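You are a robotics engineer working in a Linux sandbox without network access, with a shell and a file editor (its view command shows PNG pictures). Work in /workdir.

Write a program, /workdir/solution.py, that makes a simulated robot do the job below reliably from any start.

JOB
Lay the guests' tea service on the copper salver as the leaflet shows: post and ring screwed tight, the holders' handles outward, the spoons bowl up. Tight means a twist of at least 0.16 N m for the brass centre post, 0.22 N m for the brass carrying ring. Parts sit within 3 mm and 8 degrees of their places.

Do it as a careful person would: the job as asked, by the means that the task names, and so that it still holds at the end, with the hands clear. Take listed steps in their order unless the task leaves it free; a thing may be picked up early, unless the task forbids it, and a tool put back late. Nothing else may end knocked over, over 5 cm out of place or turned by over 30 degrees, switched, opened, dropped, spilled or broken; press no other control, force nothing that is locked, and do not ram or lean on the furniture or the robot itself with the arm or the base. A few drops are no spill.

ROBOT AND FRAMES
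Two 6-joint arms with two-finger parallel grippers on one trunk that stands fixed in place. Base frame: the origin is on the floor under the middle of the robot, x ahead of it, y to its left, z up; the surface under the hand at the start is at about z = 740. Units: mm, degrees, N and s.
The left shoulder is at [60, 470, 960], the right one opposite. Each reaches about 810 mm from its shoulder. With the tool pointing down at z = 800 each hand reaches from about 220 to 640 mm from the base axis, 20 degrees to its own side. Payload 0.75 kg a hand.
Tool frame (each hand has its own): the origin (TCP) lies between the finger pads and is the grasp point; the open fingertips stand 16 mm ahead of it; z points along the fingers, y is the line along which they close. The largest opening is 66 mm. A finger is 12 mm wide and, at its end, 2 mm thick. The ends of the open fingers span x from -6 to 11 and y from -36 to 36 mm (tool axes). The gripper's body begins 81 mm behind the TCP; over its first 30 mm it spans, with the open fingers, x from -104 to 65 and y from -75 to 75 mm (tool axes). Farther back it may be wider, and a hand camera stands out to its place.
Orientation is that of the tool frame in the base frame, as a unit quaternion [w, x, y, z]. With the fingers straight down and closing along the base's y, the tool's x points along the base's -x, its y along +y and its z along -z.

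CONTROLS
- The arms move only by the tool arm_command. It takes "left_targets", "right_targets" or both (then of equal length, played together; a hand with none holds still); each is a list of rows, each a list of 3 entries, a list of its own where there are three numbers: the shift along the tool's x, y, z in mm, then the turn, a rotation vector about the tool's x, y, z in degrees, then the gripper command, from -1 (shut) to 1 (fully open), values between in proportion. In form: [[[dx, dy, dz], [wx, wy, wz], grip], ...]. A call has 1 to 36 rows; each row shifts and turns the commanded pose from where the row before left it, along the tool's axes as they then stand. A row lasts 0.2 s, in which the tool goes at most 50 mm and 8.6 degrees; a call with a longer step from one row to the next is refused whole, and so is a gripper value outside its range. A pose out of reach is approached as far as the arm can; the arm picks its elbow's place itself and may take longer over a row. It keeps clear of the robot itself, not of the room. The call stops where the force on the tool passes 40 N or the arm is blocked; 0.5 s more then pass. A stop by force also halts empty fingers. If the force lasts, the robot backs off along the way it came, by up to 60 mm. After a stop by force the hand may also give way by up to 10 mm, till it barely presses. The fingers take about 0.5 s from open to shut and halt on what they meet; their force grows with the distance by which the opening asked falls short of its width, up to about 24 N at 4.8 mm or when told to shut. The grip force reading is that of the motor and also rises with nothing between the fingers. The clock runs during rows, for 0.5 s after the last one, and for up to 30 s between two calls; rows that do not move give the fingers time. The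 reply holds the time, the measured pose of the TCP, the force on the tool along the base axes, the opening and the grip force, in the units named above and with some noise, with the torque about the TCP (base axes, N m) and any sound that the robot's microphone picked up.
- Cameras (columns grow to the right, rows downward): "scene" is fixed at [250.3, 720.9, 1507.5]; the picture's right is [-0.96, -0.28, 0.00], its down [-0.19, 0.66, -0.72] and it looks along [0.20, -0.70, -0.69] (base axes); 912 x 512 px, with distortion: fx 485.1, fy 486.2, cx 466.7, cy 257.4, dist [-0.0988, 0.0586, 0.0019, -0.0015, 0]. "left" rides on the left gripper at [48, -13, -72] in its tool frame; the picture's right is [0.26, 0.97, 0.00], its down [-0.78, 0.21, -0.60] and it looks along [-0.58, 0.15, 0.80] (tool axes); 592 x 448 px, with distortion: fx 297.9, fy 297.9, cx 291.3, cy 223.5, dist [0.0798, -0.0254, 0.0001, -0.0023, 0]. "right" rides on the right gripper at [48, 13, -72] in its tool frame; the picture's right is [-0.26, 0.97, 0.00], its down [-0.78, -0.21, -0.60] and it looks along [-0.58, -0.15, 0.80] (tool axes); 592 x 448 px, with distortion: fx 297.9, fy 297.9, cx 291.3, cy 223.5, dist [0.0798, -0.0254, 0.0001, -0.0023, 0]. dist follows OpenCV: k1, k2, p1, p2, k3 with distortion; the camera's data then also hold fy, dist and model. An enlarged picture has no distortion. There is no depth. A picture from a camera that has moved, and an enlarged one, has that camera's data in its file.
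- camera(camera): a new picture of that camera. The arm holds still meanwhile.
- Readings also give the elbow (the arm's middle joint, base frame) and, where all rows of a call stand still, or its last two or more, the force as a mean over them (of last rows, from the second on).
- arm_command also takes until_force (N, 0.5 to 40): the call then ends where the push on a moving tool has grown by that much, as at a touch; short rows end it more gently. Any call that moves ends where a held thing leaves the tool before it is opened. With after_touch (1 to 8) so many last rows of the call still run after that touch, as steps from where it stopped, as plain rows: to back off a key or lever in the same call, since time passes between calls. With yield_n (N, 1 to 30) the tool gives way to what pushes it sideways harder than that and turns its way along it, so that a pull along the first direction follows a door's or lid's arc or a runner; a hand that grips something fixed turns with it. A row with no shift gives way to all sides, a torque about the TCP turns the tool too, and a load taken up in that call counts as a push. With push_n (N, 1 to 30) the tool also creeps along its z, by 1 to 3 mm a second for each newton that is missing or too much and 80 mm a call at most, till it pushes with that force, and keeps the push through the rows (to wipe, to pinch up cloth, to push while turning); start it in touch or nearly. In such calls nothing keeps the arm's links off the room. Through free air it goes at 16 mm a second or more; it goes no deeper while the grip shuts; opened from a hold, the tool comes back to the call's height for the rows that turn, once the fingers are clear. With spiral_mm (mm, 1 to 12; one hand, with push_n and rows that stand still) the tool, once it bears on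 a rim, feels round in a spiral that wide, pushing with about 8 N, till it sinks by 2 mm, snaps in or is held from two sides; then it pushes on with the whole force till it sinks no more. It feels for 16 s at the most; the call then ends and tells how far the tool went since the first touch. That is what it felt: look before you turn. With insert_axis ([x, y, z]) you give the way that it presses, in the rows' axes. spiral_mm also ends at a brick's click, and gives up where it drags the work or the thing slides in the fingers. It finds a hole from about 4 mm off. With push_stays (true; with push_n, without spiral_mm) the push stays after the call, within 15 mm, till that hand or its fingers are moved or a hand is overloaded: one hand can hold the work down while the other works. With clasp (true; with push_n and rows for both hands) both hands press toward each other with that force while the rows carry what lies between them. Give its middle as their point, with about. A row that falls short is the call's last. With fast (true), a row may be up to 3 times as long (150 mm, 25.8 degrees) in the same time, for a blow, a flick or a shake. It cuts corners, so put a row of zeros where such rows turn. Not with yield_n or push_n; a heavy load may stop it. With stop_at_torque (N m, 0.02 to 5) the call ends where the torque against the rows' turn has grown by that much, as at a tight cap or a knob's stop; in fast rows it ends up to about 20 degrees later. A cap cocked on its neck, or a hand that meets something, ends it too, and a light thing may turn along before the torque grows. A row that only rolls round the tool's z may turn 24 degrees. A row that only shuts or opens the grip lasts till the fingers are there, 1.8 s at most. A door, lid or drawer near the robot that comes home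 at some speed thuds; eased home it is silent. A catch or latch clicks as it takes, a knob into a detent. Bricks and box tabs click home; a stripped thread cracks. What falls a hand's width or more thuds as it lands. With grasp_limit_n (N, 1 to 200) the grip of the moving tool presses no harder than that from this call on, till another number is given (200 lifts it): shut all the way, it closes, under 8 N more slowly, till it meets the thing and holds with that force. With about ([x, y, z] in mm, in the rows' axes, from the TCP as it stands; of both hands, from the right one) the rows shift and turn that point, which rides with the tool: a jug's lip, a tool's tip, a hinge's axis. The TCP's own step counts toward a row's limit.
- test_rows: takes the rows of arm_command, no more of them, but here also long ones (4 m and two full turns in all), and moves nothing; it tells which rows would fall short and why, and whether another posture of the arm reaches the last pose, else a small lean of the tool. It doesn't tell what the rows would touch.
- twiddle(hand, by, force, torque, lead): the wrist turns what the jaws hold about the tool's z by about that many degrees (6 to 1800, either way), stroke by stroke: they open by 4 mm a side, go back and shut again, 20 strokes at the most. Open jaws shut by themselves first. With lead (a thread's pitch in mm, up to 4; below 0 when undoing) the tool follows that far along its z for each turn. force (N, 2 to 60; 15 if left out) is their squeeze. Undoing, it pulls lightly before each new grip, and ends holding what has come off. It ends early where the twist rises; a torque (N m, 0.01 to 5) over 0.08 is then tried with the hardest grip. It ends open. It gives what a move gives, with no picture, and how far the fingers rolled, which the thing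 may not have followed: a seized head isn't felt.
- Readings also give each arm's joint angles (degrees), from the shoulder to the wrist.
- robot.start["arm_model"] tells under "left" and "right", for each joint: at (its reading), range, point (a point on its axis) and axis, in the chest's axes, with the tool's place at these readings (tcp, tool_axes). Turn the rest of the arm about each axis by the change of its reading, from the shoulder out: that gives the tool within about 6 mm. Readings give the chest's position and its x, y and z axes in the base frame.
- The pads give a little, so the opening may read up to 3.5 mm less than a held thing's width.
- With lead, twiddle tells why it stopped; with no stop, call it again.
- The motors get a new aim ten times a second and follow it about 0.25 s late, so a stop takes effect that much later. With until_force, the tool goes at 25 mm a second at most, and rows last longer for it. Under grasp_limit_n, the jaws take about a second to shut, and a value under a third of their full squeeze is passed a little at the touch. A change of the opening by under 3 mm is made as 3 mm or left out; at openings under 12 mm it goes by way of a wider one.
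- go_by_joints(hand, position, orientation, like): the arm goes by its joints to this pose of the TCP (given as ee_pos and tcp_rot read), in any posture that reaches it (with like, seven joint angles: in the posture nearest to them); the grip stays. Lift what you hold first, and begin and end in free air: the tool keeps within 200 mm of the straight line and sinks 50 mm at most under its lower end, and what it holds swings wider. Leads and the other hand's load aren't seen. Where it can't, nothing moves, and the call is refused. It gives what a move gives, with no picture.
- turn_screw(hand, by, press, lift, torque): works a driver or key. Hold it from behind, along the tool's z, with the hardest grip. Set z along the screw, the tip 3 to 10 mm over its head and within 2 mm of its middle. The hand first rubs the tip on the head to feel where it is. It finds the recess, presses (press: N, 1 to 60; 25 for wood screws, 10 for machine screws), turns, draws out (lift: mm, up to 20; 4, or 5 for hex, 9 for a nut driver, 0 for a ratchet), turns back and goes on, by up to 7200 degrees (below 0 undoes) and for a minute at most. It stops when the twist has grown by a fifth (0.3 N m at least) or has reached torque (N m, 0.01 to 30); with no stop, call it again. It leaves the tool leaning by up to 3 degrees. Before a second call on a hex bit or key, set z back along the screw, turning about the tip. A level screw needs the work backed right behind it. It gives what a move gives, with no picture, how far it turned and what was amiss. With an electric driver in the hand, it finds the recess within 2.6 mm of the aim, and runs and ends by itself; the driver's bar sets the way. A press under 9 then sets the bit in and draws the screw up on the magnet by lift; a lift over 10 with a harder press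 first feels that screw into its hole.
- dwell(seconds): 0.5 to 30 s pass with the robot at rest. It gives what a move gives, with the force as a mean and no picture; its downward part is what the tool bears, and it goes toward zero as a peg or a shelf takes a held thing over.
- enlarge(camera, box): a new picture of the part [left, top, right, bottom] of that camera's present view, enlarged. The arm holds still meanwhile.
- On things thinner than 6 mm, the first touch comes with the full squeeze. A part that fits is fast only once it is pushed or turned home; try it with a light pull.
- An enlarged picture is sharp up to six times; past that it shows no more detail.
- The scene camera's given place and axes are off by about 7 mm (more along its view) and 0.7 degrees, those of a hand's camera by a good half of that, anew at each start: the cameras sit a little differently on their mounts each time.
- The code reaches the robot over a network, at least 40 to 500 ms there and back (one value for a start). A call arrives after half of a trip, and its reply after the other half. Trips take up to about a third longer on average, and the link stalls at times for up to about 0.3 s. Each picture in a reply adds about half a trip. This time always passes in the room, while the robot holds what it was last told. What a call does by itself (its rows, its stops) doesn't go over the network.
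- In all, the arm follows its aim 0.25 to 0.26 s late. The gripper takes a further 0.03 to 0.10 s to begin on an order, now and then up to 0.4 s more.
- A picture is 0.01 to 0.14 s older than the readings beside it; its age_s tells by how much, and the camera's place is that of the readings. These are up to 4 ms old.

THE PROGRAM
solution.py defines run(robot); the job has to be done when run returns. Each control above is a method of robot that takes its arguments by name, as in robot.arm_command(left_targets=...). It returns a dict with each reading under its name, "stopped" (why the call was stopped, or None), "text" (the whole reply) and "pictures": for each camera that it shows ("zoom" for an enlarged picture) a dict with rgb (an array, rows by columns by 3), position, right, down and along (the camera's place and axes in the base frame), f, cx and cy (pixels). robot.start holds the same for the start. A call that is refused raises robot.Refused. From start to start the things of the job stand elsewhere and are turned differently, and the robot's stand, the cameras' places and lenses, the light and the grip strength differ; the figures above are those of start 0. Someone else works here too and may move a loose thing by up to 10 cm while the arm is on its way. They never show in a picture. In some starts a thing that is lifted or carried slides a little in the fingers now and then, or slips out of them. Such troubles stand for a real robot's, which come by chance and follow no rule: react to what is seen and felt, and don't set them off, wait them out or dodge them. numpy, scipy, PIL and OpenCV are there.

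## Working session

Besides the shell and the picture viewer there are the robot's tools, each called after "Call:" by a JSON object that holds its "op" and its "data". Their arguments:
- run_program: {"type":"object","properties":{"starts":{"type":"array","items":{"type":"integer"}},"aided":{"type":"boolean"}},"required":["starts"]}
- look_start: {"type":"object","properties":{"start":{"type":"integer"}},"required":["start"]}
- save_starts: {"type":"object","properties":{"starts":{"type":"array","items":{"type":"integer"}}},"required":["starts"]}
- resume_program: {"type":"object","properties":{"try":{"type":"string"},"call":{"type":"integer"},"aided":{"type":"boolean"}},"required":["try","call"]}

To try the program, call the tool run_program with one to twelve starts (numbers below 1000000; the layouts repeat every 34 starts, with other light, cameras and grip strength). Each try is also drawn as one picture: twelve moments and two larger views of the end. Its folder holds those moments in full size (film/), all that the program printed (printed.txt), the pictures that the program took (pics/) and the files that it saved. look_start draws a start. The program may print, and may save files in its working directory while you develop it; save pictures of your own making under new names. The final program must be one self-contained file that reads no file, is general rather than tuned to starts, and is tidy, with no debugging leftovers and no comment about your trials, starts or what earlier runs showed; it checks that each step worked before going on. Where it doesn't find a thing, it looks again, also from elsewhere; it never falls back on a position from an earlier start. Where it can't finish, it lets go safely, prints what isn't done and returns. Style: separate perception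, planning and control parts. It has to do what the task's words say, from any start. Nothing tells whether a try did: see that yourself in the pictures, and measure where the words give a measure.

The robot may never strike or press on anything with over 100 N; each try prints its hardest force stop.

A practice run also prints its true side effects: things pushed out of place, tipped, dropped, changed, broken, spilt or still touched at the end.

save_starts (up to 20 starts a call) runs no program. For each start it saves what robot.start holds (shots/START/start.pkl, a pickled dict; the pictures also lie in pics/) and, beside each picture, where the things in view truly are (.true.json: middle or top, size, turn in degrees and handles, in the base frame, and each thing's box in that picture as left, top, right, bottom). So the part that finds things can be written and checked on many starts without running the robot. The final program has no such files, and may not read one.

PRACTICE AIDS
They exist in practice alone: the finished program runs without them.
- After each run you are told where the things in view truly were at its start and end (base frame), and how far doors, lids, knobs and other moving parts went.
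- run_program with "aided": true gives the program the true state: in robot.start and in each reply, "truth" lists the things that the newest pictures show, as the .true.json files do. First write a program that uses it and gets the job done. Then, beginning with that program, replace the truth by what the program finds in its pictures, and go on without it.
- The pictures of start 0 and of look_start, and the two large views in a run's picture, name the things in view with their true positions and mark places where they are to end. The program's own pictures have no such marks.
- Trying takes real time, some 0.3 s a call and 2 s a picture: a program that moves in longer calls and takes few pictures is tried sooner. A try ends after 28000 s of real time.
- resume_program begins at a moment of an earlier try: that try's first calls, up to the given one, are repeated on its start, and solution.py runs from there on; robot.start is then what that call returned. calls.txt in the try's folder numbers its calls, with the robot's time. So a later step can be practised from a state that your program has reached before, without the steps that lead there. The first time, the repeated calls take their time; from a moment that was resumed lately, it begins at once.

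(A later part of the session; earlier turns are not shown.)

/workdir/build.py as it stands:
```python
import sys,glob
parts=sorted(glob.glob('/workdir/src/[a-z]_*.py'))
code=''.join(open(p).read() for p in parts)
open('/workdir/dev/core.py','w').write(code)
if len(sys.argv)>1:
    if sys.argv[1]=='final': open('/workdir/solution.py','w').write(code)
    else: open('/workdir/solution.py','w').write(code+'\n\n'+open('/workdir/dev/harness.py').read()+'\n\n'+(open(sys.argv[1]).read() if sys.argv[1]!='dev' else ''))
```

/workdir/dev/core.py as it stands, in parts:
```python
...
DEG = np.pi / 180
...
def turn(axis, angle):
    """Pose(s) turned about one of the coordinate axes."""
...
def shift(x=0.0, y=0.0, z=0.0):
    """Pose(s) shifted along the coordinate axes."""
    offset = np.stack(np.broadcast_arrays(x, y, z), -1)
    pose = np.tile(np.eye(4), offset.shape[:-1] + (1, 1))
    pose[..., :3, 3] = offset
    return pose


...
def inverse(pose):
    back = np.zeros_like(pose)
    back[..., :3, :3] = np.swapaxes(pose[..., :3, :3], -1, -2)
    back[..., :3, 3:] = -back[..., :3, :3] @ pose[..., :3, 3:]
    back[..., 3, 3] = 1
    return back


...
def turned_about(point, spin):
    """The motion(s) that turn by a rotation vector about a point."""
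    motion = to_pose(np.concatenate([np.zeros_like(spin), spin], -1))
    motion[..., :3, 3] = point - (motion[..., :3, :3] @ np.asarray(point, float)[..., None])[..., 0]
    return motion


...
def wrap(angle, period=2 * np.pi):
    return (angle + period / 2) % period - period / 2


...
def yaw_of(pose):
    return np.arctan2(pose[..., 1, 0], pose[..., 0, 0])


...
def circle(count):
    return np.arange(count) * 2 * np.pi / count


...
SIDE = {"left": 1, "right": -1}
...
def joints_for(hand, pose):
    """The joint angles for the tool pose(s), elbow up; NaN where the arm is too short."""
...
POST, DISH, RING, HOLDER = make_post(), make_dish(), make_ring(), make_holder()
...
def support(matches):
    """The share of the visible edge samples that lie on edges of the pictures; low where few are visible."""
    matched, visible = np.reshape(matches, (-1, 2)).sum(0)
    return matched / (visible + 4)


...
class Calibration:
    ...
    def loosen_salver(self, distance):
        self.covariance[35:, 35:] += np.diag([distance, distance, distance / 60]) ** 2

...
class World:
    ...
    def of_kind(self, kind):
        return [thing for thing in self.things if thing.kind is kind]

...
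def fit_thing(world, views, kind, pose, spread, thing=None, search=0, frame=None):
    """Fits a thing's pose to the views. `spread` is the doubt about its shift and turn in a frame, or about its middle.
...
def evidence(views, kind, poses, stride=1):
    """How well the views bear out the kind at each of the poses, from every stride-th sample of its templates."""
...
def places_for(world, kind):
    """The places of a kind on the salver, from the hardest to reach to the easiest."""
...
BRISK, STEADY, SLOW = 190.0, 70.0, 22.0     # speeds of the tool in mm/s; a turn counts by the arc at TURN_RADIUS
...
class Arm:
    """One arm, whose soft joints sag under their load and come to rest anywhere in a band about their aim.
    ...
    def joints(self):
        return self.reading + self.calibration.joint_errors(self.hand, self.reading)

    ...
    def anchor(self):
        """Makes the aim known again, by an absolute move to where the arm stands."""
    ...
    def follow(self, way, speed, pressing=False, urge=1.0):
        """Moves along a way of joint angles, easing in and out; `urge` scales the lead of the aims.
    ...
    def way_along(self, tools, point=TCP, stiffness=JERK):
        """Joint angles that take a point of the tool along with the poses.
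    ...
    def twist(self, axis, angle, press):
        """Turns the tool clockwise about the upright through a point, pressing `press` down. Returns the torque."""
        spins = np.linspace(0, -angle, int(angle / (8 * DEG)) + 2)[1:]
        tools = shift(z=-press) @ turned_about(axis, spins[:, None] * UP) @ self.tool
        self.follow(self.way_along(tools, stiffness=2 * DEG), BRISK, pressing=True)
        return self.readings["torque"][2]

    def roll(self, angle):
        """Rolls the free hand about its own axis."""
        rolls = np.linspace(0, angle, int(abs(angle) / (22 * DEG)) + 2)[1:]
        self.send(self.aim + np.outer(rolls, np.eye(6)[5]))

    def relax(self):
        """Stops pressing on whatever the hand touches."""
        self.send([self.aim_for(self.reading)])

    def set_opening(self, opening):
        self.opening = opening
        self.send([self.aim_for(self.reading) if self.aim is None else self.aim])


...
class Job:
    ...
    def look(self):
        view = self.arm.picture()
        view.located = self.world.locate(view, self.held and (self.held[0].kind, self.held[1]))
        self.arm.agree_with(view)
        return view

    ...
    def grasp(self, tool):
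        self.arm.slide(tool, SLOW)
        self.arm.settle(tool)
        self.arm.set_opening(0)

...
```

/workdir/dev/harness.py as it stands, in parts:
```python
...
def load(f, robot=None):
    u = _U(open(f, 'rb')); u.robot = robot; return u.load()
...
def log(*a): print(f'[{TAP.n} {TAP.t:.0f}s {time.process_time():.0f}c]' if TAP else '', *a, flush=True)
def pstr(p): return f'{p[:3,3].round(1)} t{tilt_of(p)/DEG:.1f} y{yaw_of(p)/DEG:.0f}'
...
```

```bash
cd /workdir; cat > dev/x5.py <<'E'
def main(robot):
    job,_=load('/workdir/runs/021_start2/state_63.pkl',robot); w=job.world
    for h in SIDE: job.arms[h]=Arm(robot,h,w.calibration)
    arm=job.arm=job.arms['left']; arm.opening=0
    ring=w.of_kind(RING)[0]; w.things.remove(ring)
    c=load('/workdir/runs/024_start2/look_2.pkl',robot); w.calibration.__dict__.update(c[0].__dict__); job.held=(ring,c[2][1])
    arm.anchor()
    def see():
        w.calibration.loosen_salver(1.5); v=job.look()
        poses=places_for(w,RING)[0].pose@turn(Z,circle(72)[:36])
        p,m=fit_thing(w,[v],RING,poses[evidence([v],RING,poses).argmax()],(1,1,2,DEG,DEG,10*DEG),search=200)
        job.held=(ring,inverse(v.tool)@p); log('ring',pstr(p),round(support(m),2),'rel yaw',round(wrap(yaw_of(job.held[1]),np.pi)/DEG,1),'foot',job.held[1][:3,3],'salver yaw',round(w.calibration.state[37]/DEG,1),'gap',arm.gap)
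    def regrip(z,aside,dyaw):
        arm.relax(); arm.set_opening(56); see()
        pose=arm.tool@job.held[1]; seat=places_for(w,RING)[0].pose[:3,3]; pose=shift(*seat)@turn(Z,yaw_of(pose))
        opts=[pose@turn(Z,dyaw+k*np.pi)@shift(z=z)@turn(Y,np.pi)@shift(-aside) for k in (0,1)]
        tool=min(opts,key=lambda t:abs(joints_for('left',t)[5]+20*DEG))
        arm.roll(joints_for('left',tool)[5]-arm.joints[5])
        job.held=(ring,inverse(arm.tool)@pose); see()
        job.grasp(tool); job.held=(ring,inverse(arm.tool)@pose); see()
        return seat
    def tighten(axis,n=26,top=.62):
        hi=0
        for i in range(n):
            t=arm.twist(axis,4*DEG,4)
            if t>0.15 or hi:
                hi+=1
                if hi%2==0: see()
            if t>top or hi>15: break
        see()
    def undo(axis,a):
        for i in range(int(a/5)):
            arm.follow(arm.way_along(shift(z=-3.5)@turned_about(axis,np.array([[0,0,5*DEG]]))@arm.tool,stiffness=2*DEG),STEADY,pressing=True); log('undo',arm.readings['torque'][2],arm.gap)
        see()
    log('=== base'); ax=regrip(3+16,3,0); tighten(ax); ax=regrip(3+16,3,0); undo(ax,50)
    log('=== flat top'); ax=regrip(49.8-10+16,3,0); tighten(ax)
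E
python3 build.py dev/x5.py
```

```text
(no output)
```

Call:
{"op": "resume_program", "data": {"try": "024_start2", "call": 492}}

```text
start 2: the program ran to its end; ended at 905 s after 93 calls; force stops 0; side effects: service ring is still touched; picture: runs/025_start2/film.png
truly, at the start (base frame, mm): copper service salver middle [385.0, 120.0, 774.0], turned -90.0 degrees; copper sugar dish middle [253.0, -77.0, 769.0], turned -4.0 degrees; copper glass holder middle [266.0, 327.0, 774.0], turned 90.0 degrees; blue-rimmed tea glass middle [226.0, 560.0, 765.0], turned -168.0 degrees; copper glass lid middle [246.0, -224.0, 770.0], turned -69.0 degrees; guest spoon middle [527.0, -15.0, 804.0], turned -90.0 degrees; copper glass holder middle [352.0, 327.0, 774.0], turned 90.0 degrees; blue-rimmed tea glass middle [352.0, 435.0, 795.0], turned -90.0 degrees; copper glass lid middle [356.0, -266.0, 761.0], turned 2.0 degrees; guest spoon middle [527.0, -57.0, 804.0], turned -90.0 degrees; copper glass holder middle [438.0, 327.0, 774.0], turned 90.0 degrees; blue-rimmed tea glass middle [438.0, 435.0, 795.0], turned -90.0 degrees; copper glass lid middle [347.0, -193.0, 770.0], turned -88.0 degrees; guest spoon middle [527.0, -99.0, 804.0], turned -90.0 degrees; copper glass holder middle [524.0, 327.0, 774.0], turned 90.0 degrees; blue-rimmed tea glass middle [524.0, 435.0, 795.0], turned -90.0 degrees
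truly, at the end (base frame, mm): copper service salver middle [389.0, 120.0, 774.0], turned -91.0 degrees; copper sugar dish middle [389.0, 120.0, 861.0], turned -31.0 degrees; copper glass holder middle [267.0, 326.0, 774.0], turned 90.0 degrees; blue-rimmed tea glass middle [226.0, 560.0, 765.0], turned -168.0 degrees; copper glass lid middle [247.0, -225.0, 770.0], turned -69.0 degrees; guest spoon middle [527.0, -16.0, 804.0], turned -90.0 degrees; copper glass holder middle [353.0, 326.0, 774.0], turned 90.0 degrees; blue-rimmed tea glass middle [353.0, 434.0, 795.0], turned -90.0 degrees; copper glass lid middle [356.0, -268.0, 761.0], turned 2.0 degrees; guest spoon middle [527.0, -58.0, 804.0], turned -90.0 degrees; copper glass holder middle [439.0, 326.0, 774.0], turned 90.0 degrees; blue-rimmed tea glass middle [439.0, 434.0, 795.0], turned -90.0 degrees; copper glass lid middle [348.0, -194.0, 770.0], turned -88.0 degrees; guest spoon middle [527.0, -100.0, 804.0], turned -90.0 degrees; copper glass holder middle [525.0, 326.0, 774.0], turned 90.0 degrees; blue-rimmed tea glass middle [525.0, 434.0, 795.0], turned -90.0 degrees
```

```bash
cd /workdir; cut -c1-170 runs/025_start2/out.txt | grep -v -e locate -e slide -e settle
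```

```text
[1 830s 0c] === base
[3 832s 0c]    grip 56 gap 56.4 0.1
[4 832s 1c] ring [387.3 118.8 877.8] t0.5 y21 0.72 rel yaw 87.9 foot [ 3.26  0.57 35.19] salver yaw -0.7 gap 56.4
[6 834s 1c] ring [387.1 118.6 877.5] t0.8 y19 0.75 rel yaw 0.2 foot [-0.02  3.47 34.97] salver yaw -0.7 gap 56.4
[8 838s 1c]    grip 0 gap 19.7 33.2
[9 838s 2c] ring [386.8 118.6 877.6] t0.9 y21 0.69 rel yaw 0.4 foot [ 3.71  0.17 20.28] salver yaw -0.6 gap 19.7
[10 839s 2c]    twist 4 0.02 roll -67 [390.67 119.32 897.89] F [-7.8, 7.4, 4.9] 19.4
[11 840s 2c]    twist 4 -0.01 roll -63 [390.93 119.19 897.94] F [-8.4, 8.4, 6.8] 19.4
[12 841s 2c]    twist 4 0.09 roll -59 [391.01 118.91 897.9 ] F [-8.0, 6.8, 6.6] 19.4
[13 842s 2c]    twist 4 0.09 roll -57 [391.19 118.67 897.96] F [-7.7, 8.6, 5.1] 19.4
[14 842s 2c]    twist 4 0.19 roll -54 [391.43 118.51 897.91] F [-6.9, 7.0, 5.6] 19.4
[15 843s 2c]    twist 4 0.18 roll -51 [391.8  118.31 898.05] F [-6.2, 8.0, 5.3] 19.4
[16 843s 2c] ring [387.4 118.3 877.8] t0.4 y4 0.66 rel yaw -3.2 foot [ 4.21  0.22 20.37] salver yaw -0.5 gap 19.4
[17 844s 2c]    twist 4 0.09 roll -48 [392.31 117.49 898.11] F [-7.0, 8.5, 6.3] 19.2
[18 845s 2c]    twist 4 0.03 roll -44 [392.84 117.04 898.18] F [-6.3, 6.8, 5.4] 19.2
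[19 845s 3c] ring [387.4 118.3 877.4] t0.4 y5 0.63 rel yaw -10.9 foot [ 5.1  0.4 20.9] salver yaw -0.6 gap 19.2
[20 846s 3c]    twist 4 -0.04 roll -40 [393.13 116.49 898.46] F [-6.7, 7.7, 5.9] 18.9
[21 847s 3c]    twist 4 -0.09 roll -36 [393.76 115.87 898.39] F [-7.0, 7.4, 5.5] 18.1
[22 847s 3c] ring [387.3 118.2 877.7] t1.0 y3 0.7 rel yaw -17.4 foot [ 6.37  0.33 20.74] salver yaw 0.0 gap 18.1
[23 848s 3c]    twist 4 0.08 roll -33 [394.   115.52 898.35] F [-7.0, 7.1, 5.6] 18.1
[24 849s 3c]    twist 4 0.23 roll -30 [394.11 115.24 898.41] F [-5.5, 5.1, 4.1] 18.1
[25 849s 4c] ring [387.3 118.2 878.3] t1.1 y3 0.75 rel yaw -22.5 foot [ 7.21  0.19 20.24] salver yaw -0.6 gap 18.1
[26 851s 4c]    twist 4 0.23 roll -28 [394.42 114.78 898.35] F [-5.3, 5.3, 5.0] 18.1
[27 851s 4c]    twist 4 0.26 roll -26 [394.45 114.63 898.3 ] F [-5.3, 5.6, 4.6] 18.1
[28 851s 4c] ring [387.4 118.5 877.7] t0.2 y0 0.73 rel yaw -24.3 foot [ 7.31  0.39 20.79] salver yaw -0.6 gap 18.1
[29 853s 4c]    twist 4 0.29 roll -24 [394.36 114.16 898.3 ] F [-7.5, 7.9, 6.2] 18.1
[30 853s 4c]    twist 4 0.33 roll -22 [394.25 113.92 898.39] F [-5.9, 6.2, 5.2] 18.1
[31 853s 5c] ring [387.4 118.2 878. ] t0.4 y178 0.69 rel yaw -26.2 foot [ 7.43  0.17 20.65] salver yaw -0.6 gap 18.1
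[32 855s 5c]    twist 4 0.37 roll -20 [394.28 113.7  898.33] F [-5.5, 5.2, 4.8] 18.1
[33 856s 5c]    twist 4 0.33 roll -19 [394.32 113.58 898.28] F [-5.2, 6.1, 4.8] 18.1
[34 856s 5c] ring [387.3 118.3 878.4] t0.9 y177 0.66 rel yaw -28.1 foot [ 7.96  0.07 20.2 ] salver yaw -0.7 gap 18.1
[35 857s 5c]    twist 4 0.37 roll -17 [394.55 113.29 898.33] F [-6.3, 6.2, 5.1] 18.1
[36 858s 5c]    twist 4 0.4 roll -16 [394.5  113.09 898.27] F [-6.9, 7.1, 5.0] 18.1
[37 858s 5c] ring [387.7 118.2 877.7] t0.0 y174 0.66 rel yaw -28.3 foot [ 7.66  0.23 20.84] salver yaw -0.8 gap 18.1
[38 858s 6c] ring [387.9 118.4 877.8] t0.3 y175 0.68 rel yaw -28.7 foot [ 7.52  0.48 20.82] salver yaw -0.7 gap 18.1
[40 860s 6c]    grip 56 gap 56.2 0.1
[41 860s 6c] ring [387.5 118.6 877. ] t0.4 y174 0.7 rel yaw -27.8 foot [ 7.15  0.11 21.85] salver yaw -0.8 gap 56.2
[43 862s 7c] ring [387.5 118.1 877.3] t0.4 y174 0.7 rel yaw -0.7 foot [ 7.33  4.01 21.23] salver yaw -0.8 gap 56.2
[47 867s 7c]    grip 0 gap 19.4 33.1
[48 867s 7c] ring [387.  118.8 877.8] t0.7 y174 0.66 rel yaw -0.7 foot [ 3.91  0.28 20.4 ] salver yaw -0.8 gap 19.4
[49 869s 7c] undo -0.13 19.4
[50 870s 7c] undo -0.09 19.2
[51 871s 7c] undo -0.05 18.9
[52 872s 7c] undo 0.05 18.6
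[53 873s 7c] undo -0.09 18.1
[54 874s 7c] undo -0.25 17.8
[55 875s 7c] undo -0.36 18.1
[56 876s 7c] undo -0.34 18.1
[57 877s 7c] undo -0.35 18.1
[58 878s 7c] undo -0.34 18.1
[59 878s 7c] ring [387.6 118.8 877.2] t0.2 y2 0.62 rel yaw 26.7 foot [ 6.6   0.32 21.63] salver yaw -0.7 gap 18.1
[59 878s 7c] === flat top
[61 880s 7c]    grip 56 gap 55.9 0.1
[62 880s 8c] ring [387.3 118.7 877.4] t0.4 y1 0.63 rel yaw 27.6 foot [ 6.81  0.34 21.62] salver yaw -0.5 gap 55.9
[64 881s 8c] ring [387.5 118.5 877.7] t0.2 y3 0.72 rel yaw -1.5 foot [ 6.5  -2.53 21.32] salver yaw -0.6 gap 55.9
[67 887s 8c]    grip 0 gap 5.9 33.1
[68 887s 9c] ring [387.1 119.4 877.7] t0.5 y1 0.73 rel yaw 0.5 foot [ 3.6   0.27 56.62] salver yaw -0.6 gap 5.9
[69 888s 9c]    twist 4 0.28 roll -50 [391.   119.04 934.13] F [-6.5, 5.7, 5.0] 6.2
[70 889s 9c]    twist 4 0.28 roll -47 [391.   118.86 934.15] F [-7.0, 5.9, 4.7] 6.2
[71 889s 9c] ring [387.3 119.3 877.7] t0.4 y-0 0.74 rel yaw -2.1 foot [ 3.6   0.31 56.63] salver yaw -0.7 gap 6.2
[72 890s 9c]    twist 4 0.3 roll -45 [390.95 118.82 934.5 ] F [-7.8, 6.8, 3.8] 6.2
[73 891s 9c]    twist 4 0.3 roll -43 [390.97 118.67 934.46] F [-6.9, 6.0, 4.4] 6.2
[74 891s 10c] ring [387.5 119.1 877.7] t0.5 y176 0.74 rel yaw -2.4 foot [ 3.54  0.26 56.7 ] salver yaw -0.7 gap 6.2
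[75 892s 10c]    twist 4 0.35 roll -41 [391.11 118.25 934.32] F [-6.8, 5.8, 4.0] 6.2
[76 893s 10c]    twist 4 0.42 roll -40 [391.12 118.08 934.43] F [-7.3, 7.2, 4.2] 6.5
[77 893s 10c] ring [387.5 119.2 877.9] t0.5 y174 0.69 rel yaw -3.4 foot [ 3.38  0.13 56.57] salver yaw -0.7 gap 6.5
[78 895s 10c]    twist 4 0.44 roll -39 [391.18 118.18 934.43] F [-6.5, 6.2, 4.3] 6.5
[79 896s 10c]    twist 4 0.42 roll -38 [391.29 118.22 934.37] F [-7.9, 7.0, 3.9] 6.5
[80 896s 11c] ring [387.7 119.2 877.6] t0.1 y173 0.71 rel yaw -4.8 foot [ 3.21  0.1  56.99] salver yaw -0.7 gap 6.5
[81 897s 11c]    twist 4 0.46 roll -37 [391.32 117.91 934.5 ] F [-7.2, 6.7, 4.1] 6.5
[82 898s 11c]    twist 4 0.47 roll -36 [391.34 117.99 934.4 ] F [-6.9, 6.1, 4.8] 6.8
[83 898s 11c] ring [387.6 119.3 877.7] t0.3 y173 0.68 rel yaw -6.5 foot [ 3.18 -0.01 56.71] salver yaw -0.9 gap 6.8
[84 899s 11c]    twist 4 0.51 roll -35 [391.43 117.67 934.42] F [-7.5, 7.8, 3.9] 6.8
[85 900s 11c]    twist 4 0.49 roll -34 [391.49 117.59 934.41] F [-7.3, 6.9, 4.7] 7.0
[86 900s 12c] ring [387.5 119.  878.2] t0.7 y172 0.73 rel yaw -7.7 foot [ 3.16 -0.18 56.29] salver yaw -0.9 gap 7.0
[87 901s 12c]    twist 4 0.5 roll -33 [391.45 117.6  934.39] F [-7.3, 6.2, 3.5] 7.0
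[88 902s 12c]    twist 4 0.54 roll -33 [391.57 117.46 934.38] F [-7.2, 7.2, 4.1] 7.0
[89 902s 12c] ring [387.8 119.1 878.1] t0.8 y171 0.73 rel yaw -7.9 foot [ 3.01 -0.25 56.32] salver yaw -0.9 gap 7.0
[90 903s 12c]    twist 4 0.5 roll -32 [391.6  117.53 934.35] F [-7.3, 7.7, 4.4] 7.0
[91 904s 12c]    twist 4 0.52 roll -32 [391.75 117.34 934.29] F [-6.9, 7.0, 4.4] 7.0
[92 904s 12c] ring [388.  119.  877.5] t0.4 y170 0.74 rel yaw -7.9 foot [ 2.75 -0.3  56.84] salver yaw -0.9 gap 7.0
[93 904s 13c] ring [388.  118.9 877.7] t0.3 y170 0.73 rel yaw -8.2 foot [ 2.76 -0.28 56.73] salver yaw -0.8 gap 7.0
[93 904s 13c] end
```

```bash
cd /workdir
grep -E ' f |slide|dip|settle' runs/021_start2/out.txt | sed -n 1,62p | cut -c1-170
```

```text
[2 472s 1c]       f 190 want [-22.98  24.04 -35.54  -0.16   6.44 -55.9 ] err [-0.03  0.01 -0.24 -0.12  0.24  0.2 ]
[3 474s 1c]       f 70 want [ 0.03  1.26  5.88  0.12 -7.15 -0.19] err [-0.04  0.11 -0.39  0.17  0.34 -0.22]
[5 475s 1c]       f 70 want [-0.11 -0.46  2.37  0.   -2.83 -1.11] err [ 0.02  0.12 -0.18  0.03  0.03 -0.1 ]
[5 475s 1c]    slide 70.0 err [ 0.36 -0.26 -0.29] [-0.25 -0.08  0.  ] F [3.4, -10.4, 0.4]
[6 476s 1c]       f 70 want [-0.03  0.67  0.95  0.   -1.59  0.  ] err [ 0.05 -0.55 -0.37 -0.02  0.48  0.01]
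[6 476s 1c]    slide 70.0 err [ 0.83 -1.15  7.54] [-0.14 -0.48 -0.  ] F [-2.9, 10.1, 0.5]
[7 478s 1c]       f 22 want [0.   0.83 0.   0.   0.   0.  ] err [ 0.    0.05  0.04  0.02 -0.1  -0.01]
[7 478s 1c]    settle 1 err [ 0.22  0.87 -1.62]
[8 480s 1c]       f 22 want [-0.05  1.21  1.18  0.   -2.76  0.  ] err [ 0.05 -0.03  0.11 -0.09  0.06  0.  ]
[8 480s 1c]    slide 22.0 err [-0.04  0.63 -0.2 ] [-0.19  0.1  -0.01] F [-0.9, 2.9, -1.3]
[9 481s 1c]       f 22 want [ 0.    0.   -0.17  0.    0.    0.  ] err [-0.    0.01 -0.19 -0.02  0.04  0.  ]
[10 482s 1c]       f 22 want [0.   0.   0.15 0.   0.   0.  ] err [-0.01 -0.03  0.53  0.01 -0.12 -0.01]
[11 484s 1c]       f 22 want [ 0.   0.  -0.4  0.   0.   0. ] err [-0.01 -0.    0.08 -0.02  0.08  0.  ]
[12 485s 1c]       f 22 want [ 0.    0.   -0.17  0.    0.    0.  ] err [ 0.03 -0.02 -0.12 -0.01 -0.06  0.01]
[13 486s 1c]       f 22 want [0.   0.   0.19 0.   0.   0.  ] err [-0.   -0.05  0.31 -0.   -0.34 -0.01]
[13 486s 1c]    settle 5 err [ 0.18 -0.07 -0.36]
[15 488s 1c]       f 70 want [ 0.   -0.94 -0.48  0.    1.42  0.  ] err [-0.02  0.14 -0.14 -0.02  0.15  0.01]
[15 488s 1c]    slide 70.0 err [-0.3   0.16 -0.66] [-0.01  0.14  0.03] F [1.4, -4.2, -1.5]
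[17 491s 2c]       f 190 want [  0.   -10.52  -9.31  -0.    14.14  -0.01] err [ 0.    0.33 -0.6   0.09  0.53  0.1 ]
[18 494s 2c]       f 190 want [ 22.76 -24.12  42.54   0.27 -13.8   53.47] err [ 0.03  0.04  0.09 -0.06 -0.07 -0.06]
[19 495s 2c]       f 70 want [-0.03  0.7   2.21  0.06 -2.97  0.04] err [ 0.03 -0.02  0.1   0.03  0.09  0.07]
[21 497s 2c]       f 22 want [ 0.09 -0.23  1.37  0.   -2.36  0.  ] err [ 0.05  0.18 -0.08  0.03 -0.01  0.09]
[22 498s 2c]       f 22 want [-0.07  0.    0.1   0.    0.    0.  ] err [-0.02 -0.04  0.09  0.08  0.06 -0.1 ]
[23 499s 2c]       f 22 want [ 0.    0.   -0.15  0.    0.    0.  ] err [-0.01 -0.01  0.13  0.1  -0.02 -0.01]
[24 501s 2c]       f 22 want [-0.05  0.   -0.1   0.    0.    0.  ] err [ 0.01 -0.02 -0.06 -0.   -0.06 -0.09]
[25 502s 2c]       f 22 want [0.   0.   0.11 0.   0.   0.  ] err [ 0.    0.   -0.11  0.    0.    0.  ]
[26 503s 2c]       f 22 want [0.   0.   0.11 0.   0.   0.  ] err [ 0.02  0.01  0.28  0.01 -0.22 -0.  ]
[27 504s 2c]       f 22 want [ 0.    0.   -0.08  0.    0.    0.  ] err [-0.02 -0.02  0.09  0.1  -0.18 -0.01]
[28 505s 2c]       f 22 want [-0.06  0.    0.07  0.    0.    0.  ] err [-0.03  0.    0.06  0.01  0.01 -0.18]
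[29 506s 2c]       f 22 want [ 0.    0.   -0.08  0.    0.    0.  ] err [-0.   -0.    0.06  0.08 -0.11 -0.01]
[29 506s 2c]    settle 8 err [ 0.63 -0.61  4.95]
[30 508s 2c]       f 22 want [0.   1.16 0.   0.   0.   0.  ] err [ 0.01  0.12 -0.03 -0.   -0.01  0.09]
[30 508s 2c]    dip err [-0.33  0.51 -5.71] F [-1.7, 1.9, 0.1]
[31 509s 2c]       f 22 want [-0.01  1.49 -0.5   0.    0.    0.  ] err [ 0.03  0.02  0.09  0.01 -0.1  -0.01]
[31 509s 2c]    slide 22.0 err [ 0.12  0.23 -0.62] [0.59 1.21 0.09] F [-4.4, 3.7, -1.1]
[32 510s 2c]       f 22 want [-0.02 -0.38  2.64  0.   -3.56  0.  ] err [ 0.02  0.09 -0.03 -0.11  0.06 -0.08]
[32 510s 2c]    slide 22.0 err [-0.34 -0.01 -0.6 ] [-0.11  0.25  0.01] F [6.1, -7.3, -1.8]
[33 511s 2c]       f 22 want [ 0.03  1.48 -0.5   0.    0.    0.  ] err [-0.04  0.01  0.26  0.01 -0.12  0.07]
[33 511s 2c]    slide 22.0 err [-0.94  0.58 -1.4 ] [0.64 1.1  0.11] F [-2.8, 3.6, -0.2]
[34 512s 2c]       f 22 want [ 0.04 -0.23  1.87  0.   -2.88  0.  ] err [ 0.01 -0.24 -0.21 -0.02  0.41  0.  ]
[34 512s 2c]    slide 22.0 err [ 0.1  -0.04  3.06] [-0.2   0.12  0.07] F [3.9, -5.9, 0.7]
[37 516s 2c]       f 70 want [-0.07 -2.71 -3.48  0.    6.19  0.  ] err [-0.06  0.02  0.09  0.07 -0.17  0.  ]
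[37 516s 2c]    slide 70.0 err [-0.14 -0.31 -0.65] [-0.11  0.01  0.08] F [2.7, -2.9, 0.5]
[39 522s 4c]       f 190 want [ 76.39 -43.62  28.93  -0.86  15.84 -12.81] err [ 0.01  0.05 -0.22  0.08  0.17 -0.  ]
[41 530s 5c]       f 190 want [ 79.24  52.83 -33.    -0.62 -18.48 -97.85] err [ 0.11 -0.17  0.11  0.02 -0.16 -0.03]
[42 531s 5c]       f 70 want [-0.11  2.69  1.95 -0.04 -4.42  0.09] err [ 0.   -0.08  0.09  0.04 -0.15  0.1 ]
[44 533s 5c]       f 70 want [ 0.06  0.73  1.24  0.   -2.28 -3.12] err [ 0.05 -0.06  0.11  0.01 -0.04  0.03]
[44 533s 5c]    slide 70.0 err [-0.56  0.02  0.01] [-0.12  0.14 -0.18] F [0.5, 0.0, 0.0]
[45 534s 5c]       f 70 want [-0.07  1.46  0.46  0.   -1.93  0.  ] err [-0.01 -0.05  0.05 -0.   -0.05 -0.02]
[45 534s 5c]    slide 70.0 err [ 0.06 -0.07  0.19] [-0.08  0.17 -0.15] F [0.5, 0.5, 0.1]
[45 534s 5c]    settle 0 err [ 0.06 -0.07  0.19]
[46 537s 5c]       f 22 want [-0.02  2.48  0.54  0.   -2.97  0.  ] err [ 0.06 -0.05  0.03  0.    0.03  0.02]
[46 537s 5c]    slide 22.0 err [-0.53  0.22  0.3 ] [-0.11  0.11 -0.2 ] F [0.4, 0.7, -0.6]
[46 537s 5c]    settle 0 err [-0.53  0.22  0.3 ]
[48 540s 5c]       f 70 want [ 0.01 -1.24 -0.25  0.    1.49  0.  ] err [-0.03  0.15  0.19 -0.12 -0.26 -0.01]
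[48 540s 5c]    slide 70.0 err [ 0.02 -0.9  -2.2 ] [-0.13  0.03 -0.04] F [2.7, 3.4, -1.4]
[50 542s 5c]       f 190 want [ 0.   -7.64 -5.14  0.07 12.77 -0.18] err [-0.04 -0.18  0.48  0.04 -0.26 -0.02]
[51 546s 5c]       f 190 want [ 14.89  -2.12   3.53   0.88  -1.21 105.07] err [-0.08 -0.01  0.23  0.12 -0.33 -0.18]
[52 548s 5c]       f 70 want [  0.08   7.56   4.67  -0.1  -12.11   0.13] err [ 0.01  0.01 -0.08 -0.03  0.01 -0.21]
[54 550s 6c]       f 22 want [ 0.12 -0.21  0.9   0.   -1.79 -0.69] err [-0.01  0.18 -0.19 -0.11  0.09  0.17]
[55 551s 6c]       f 22 want [0.05 0.   0.11 0.   0.   0.  ] err [-0.05 -0.   -0.1   0.01  0.03 -0.  ]
[56 552s 6c]       f 22 want [0.05 0.   0.07 0.   0.   0.  ] err [-0.05 -0.01 -0.01  0.   -0.02 -0.  ]
```

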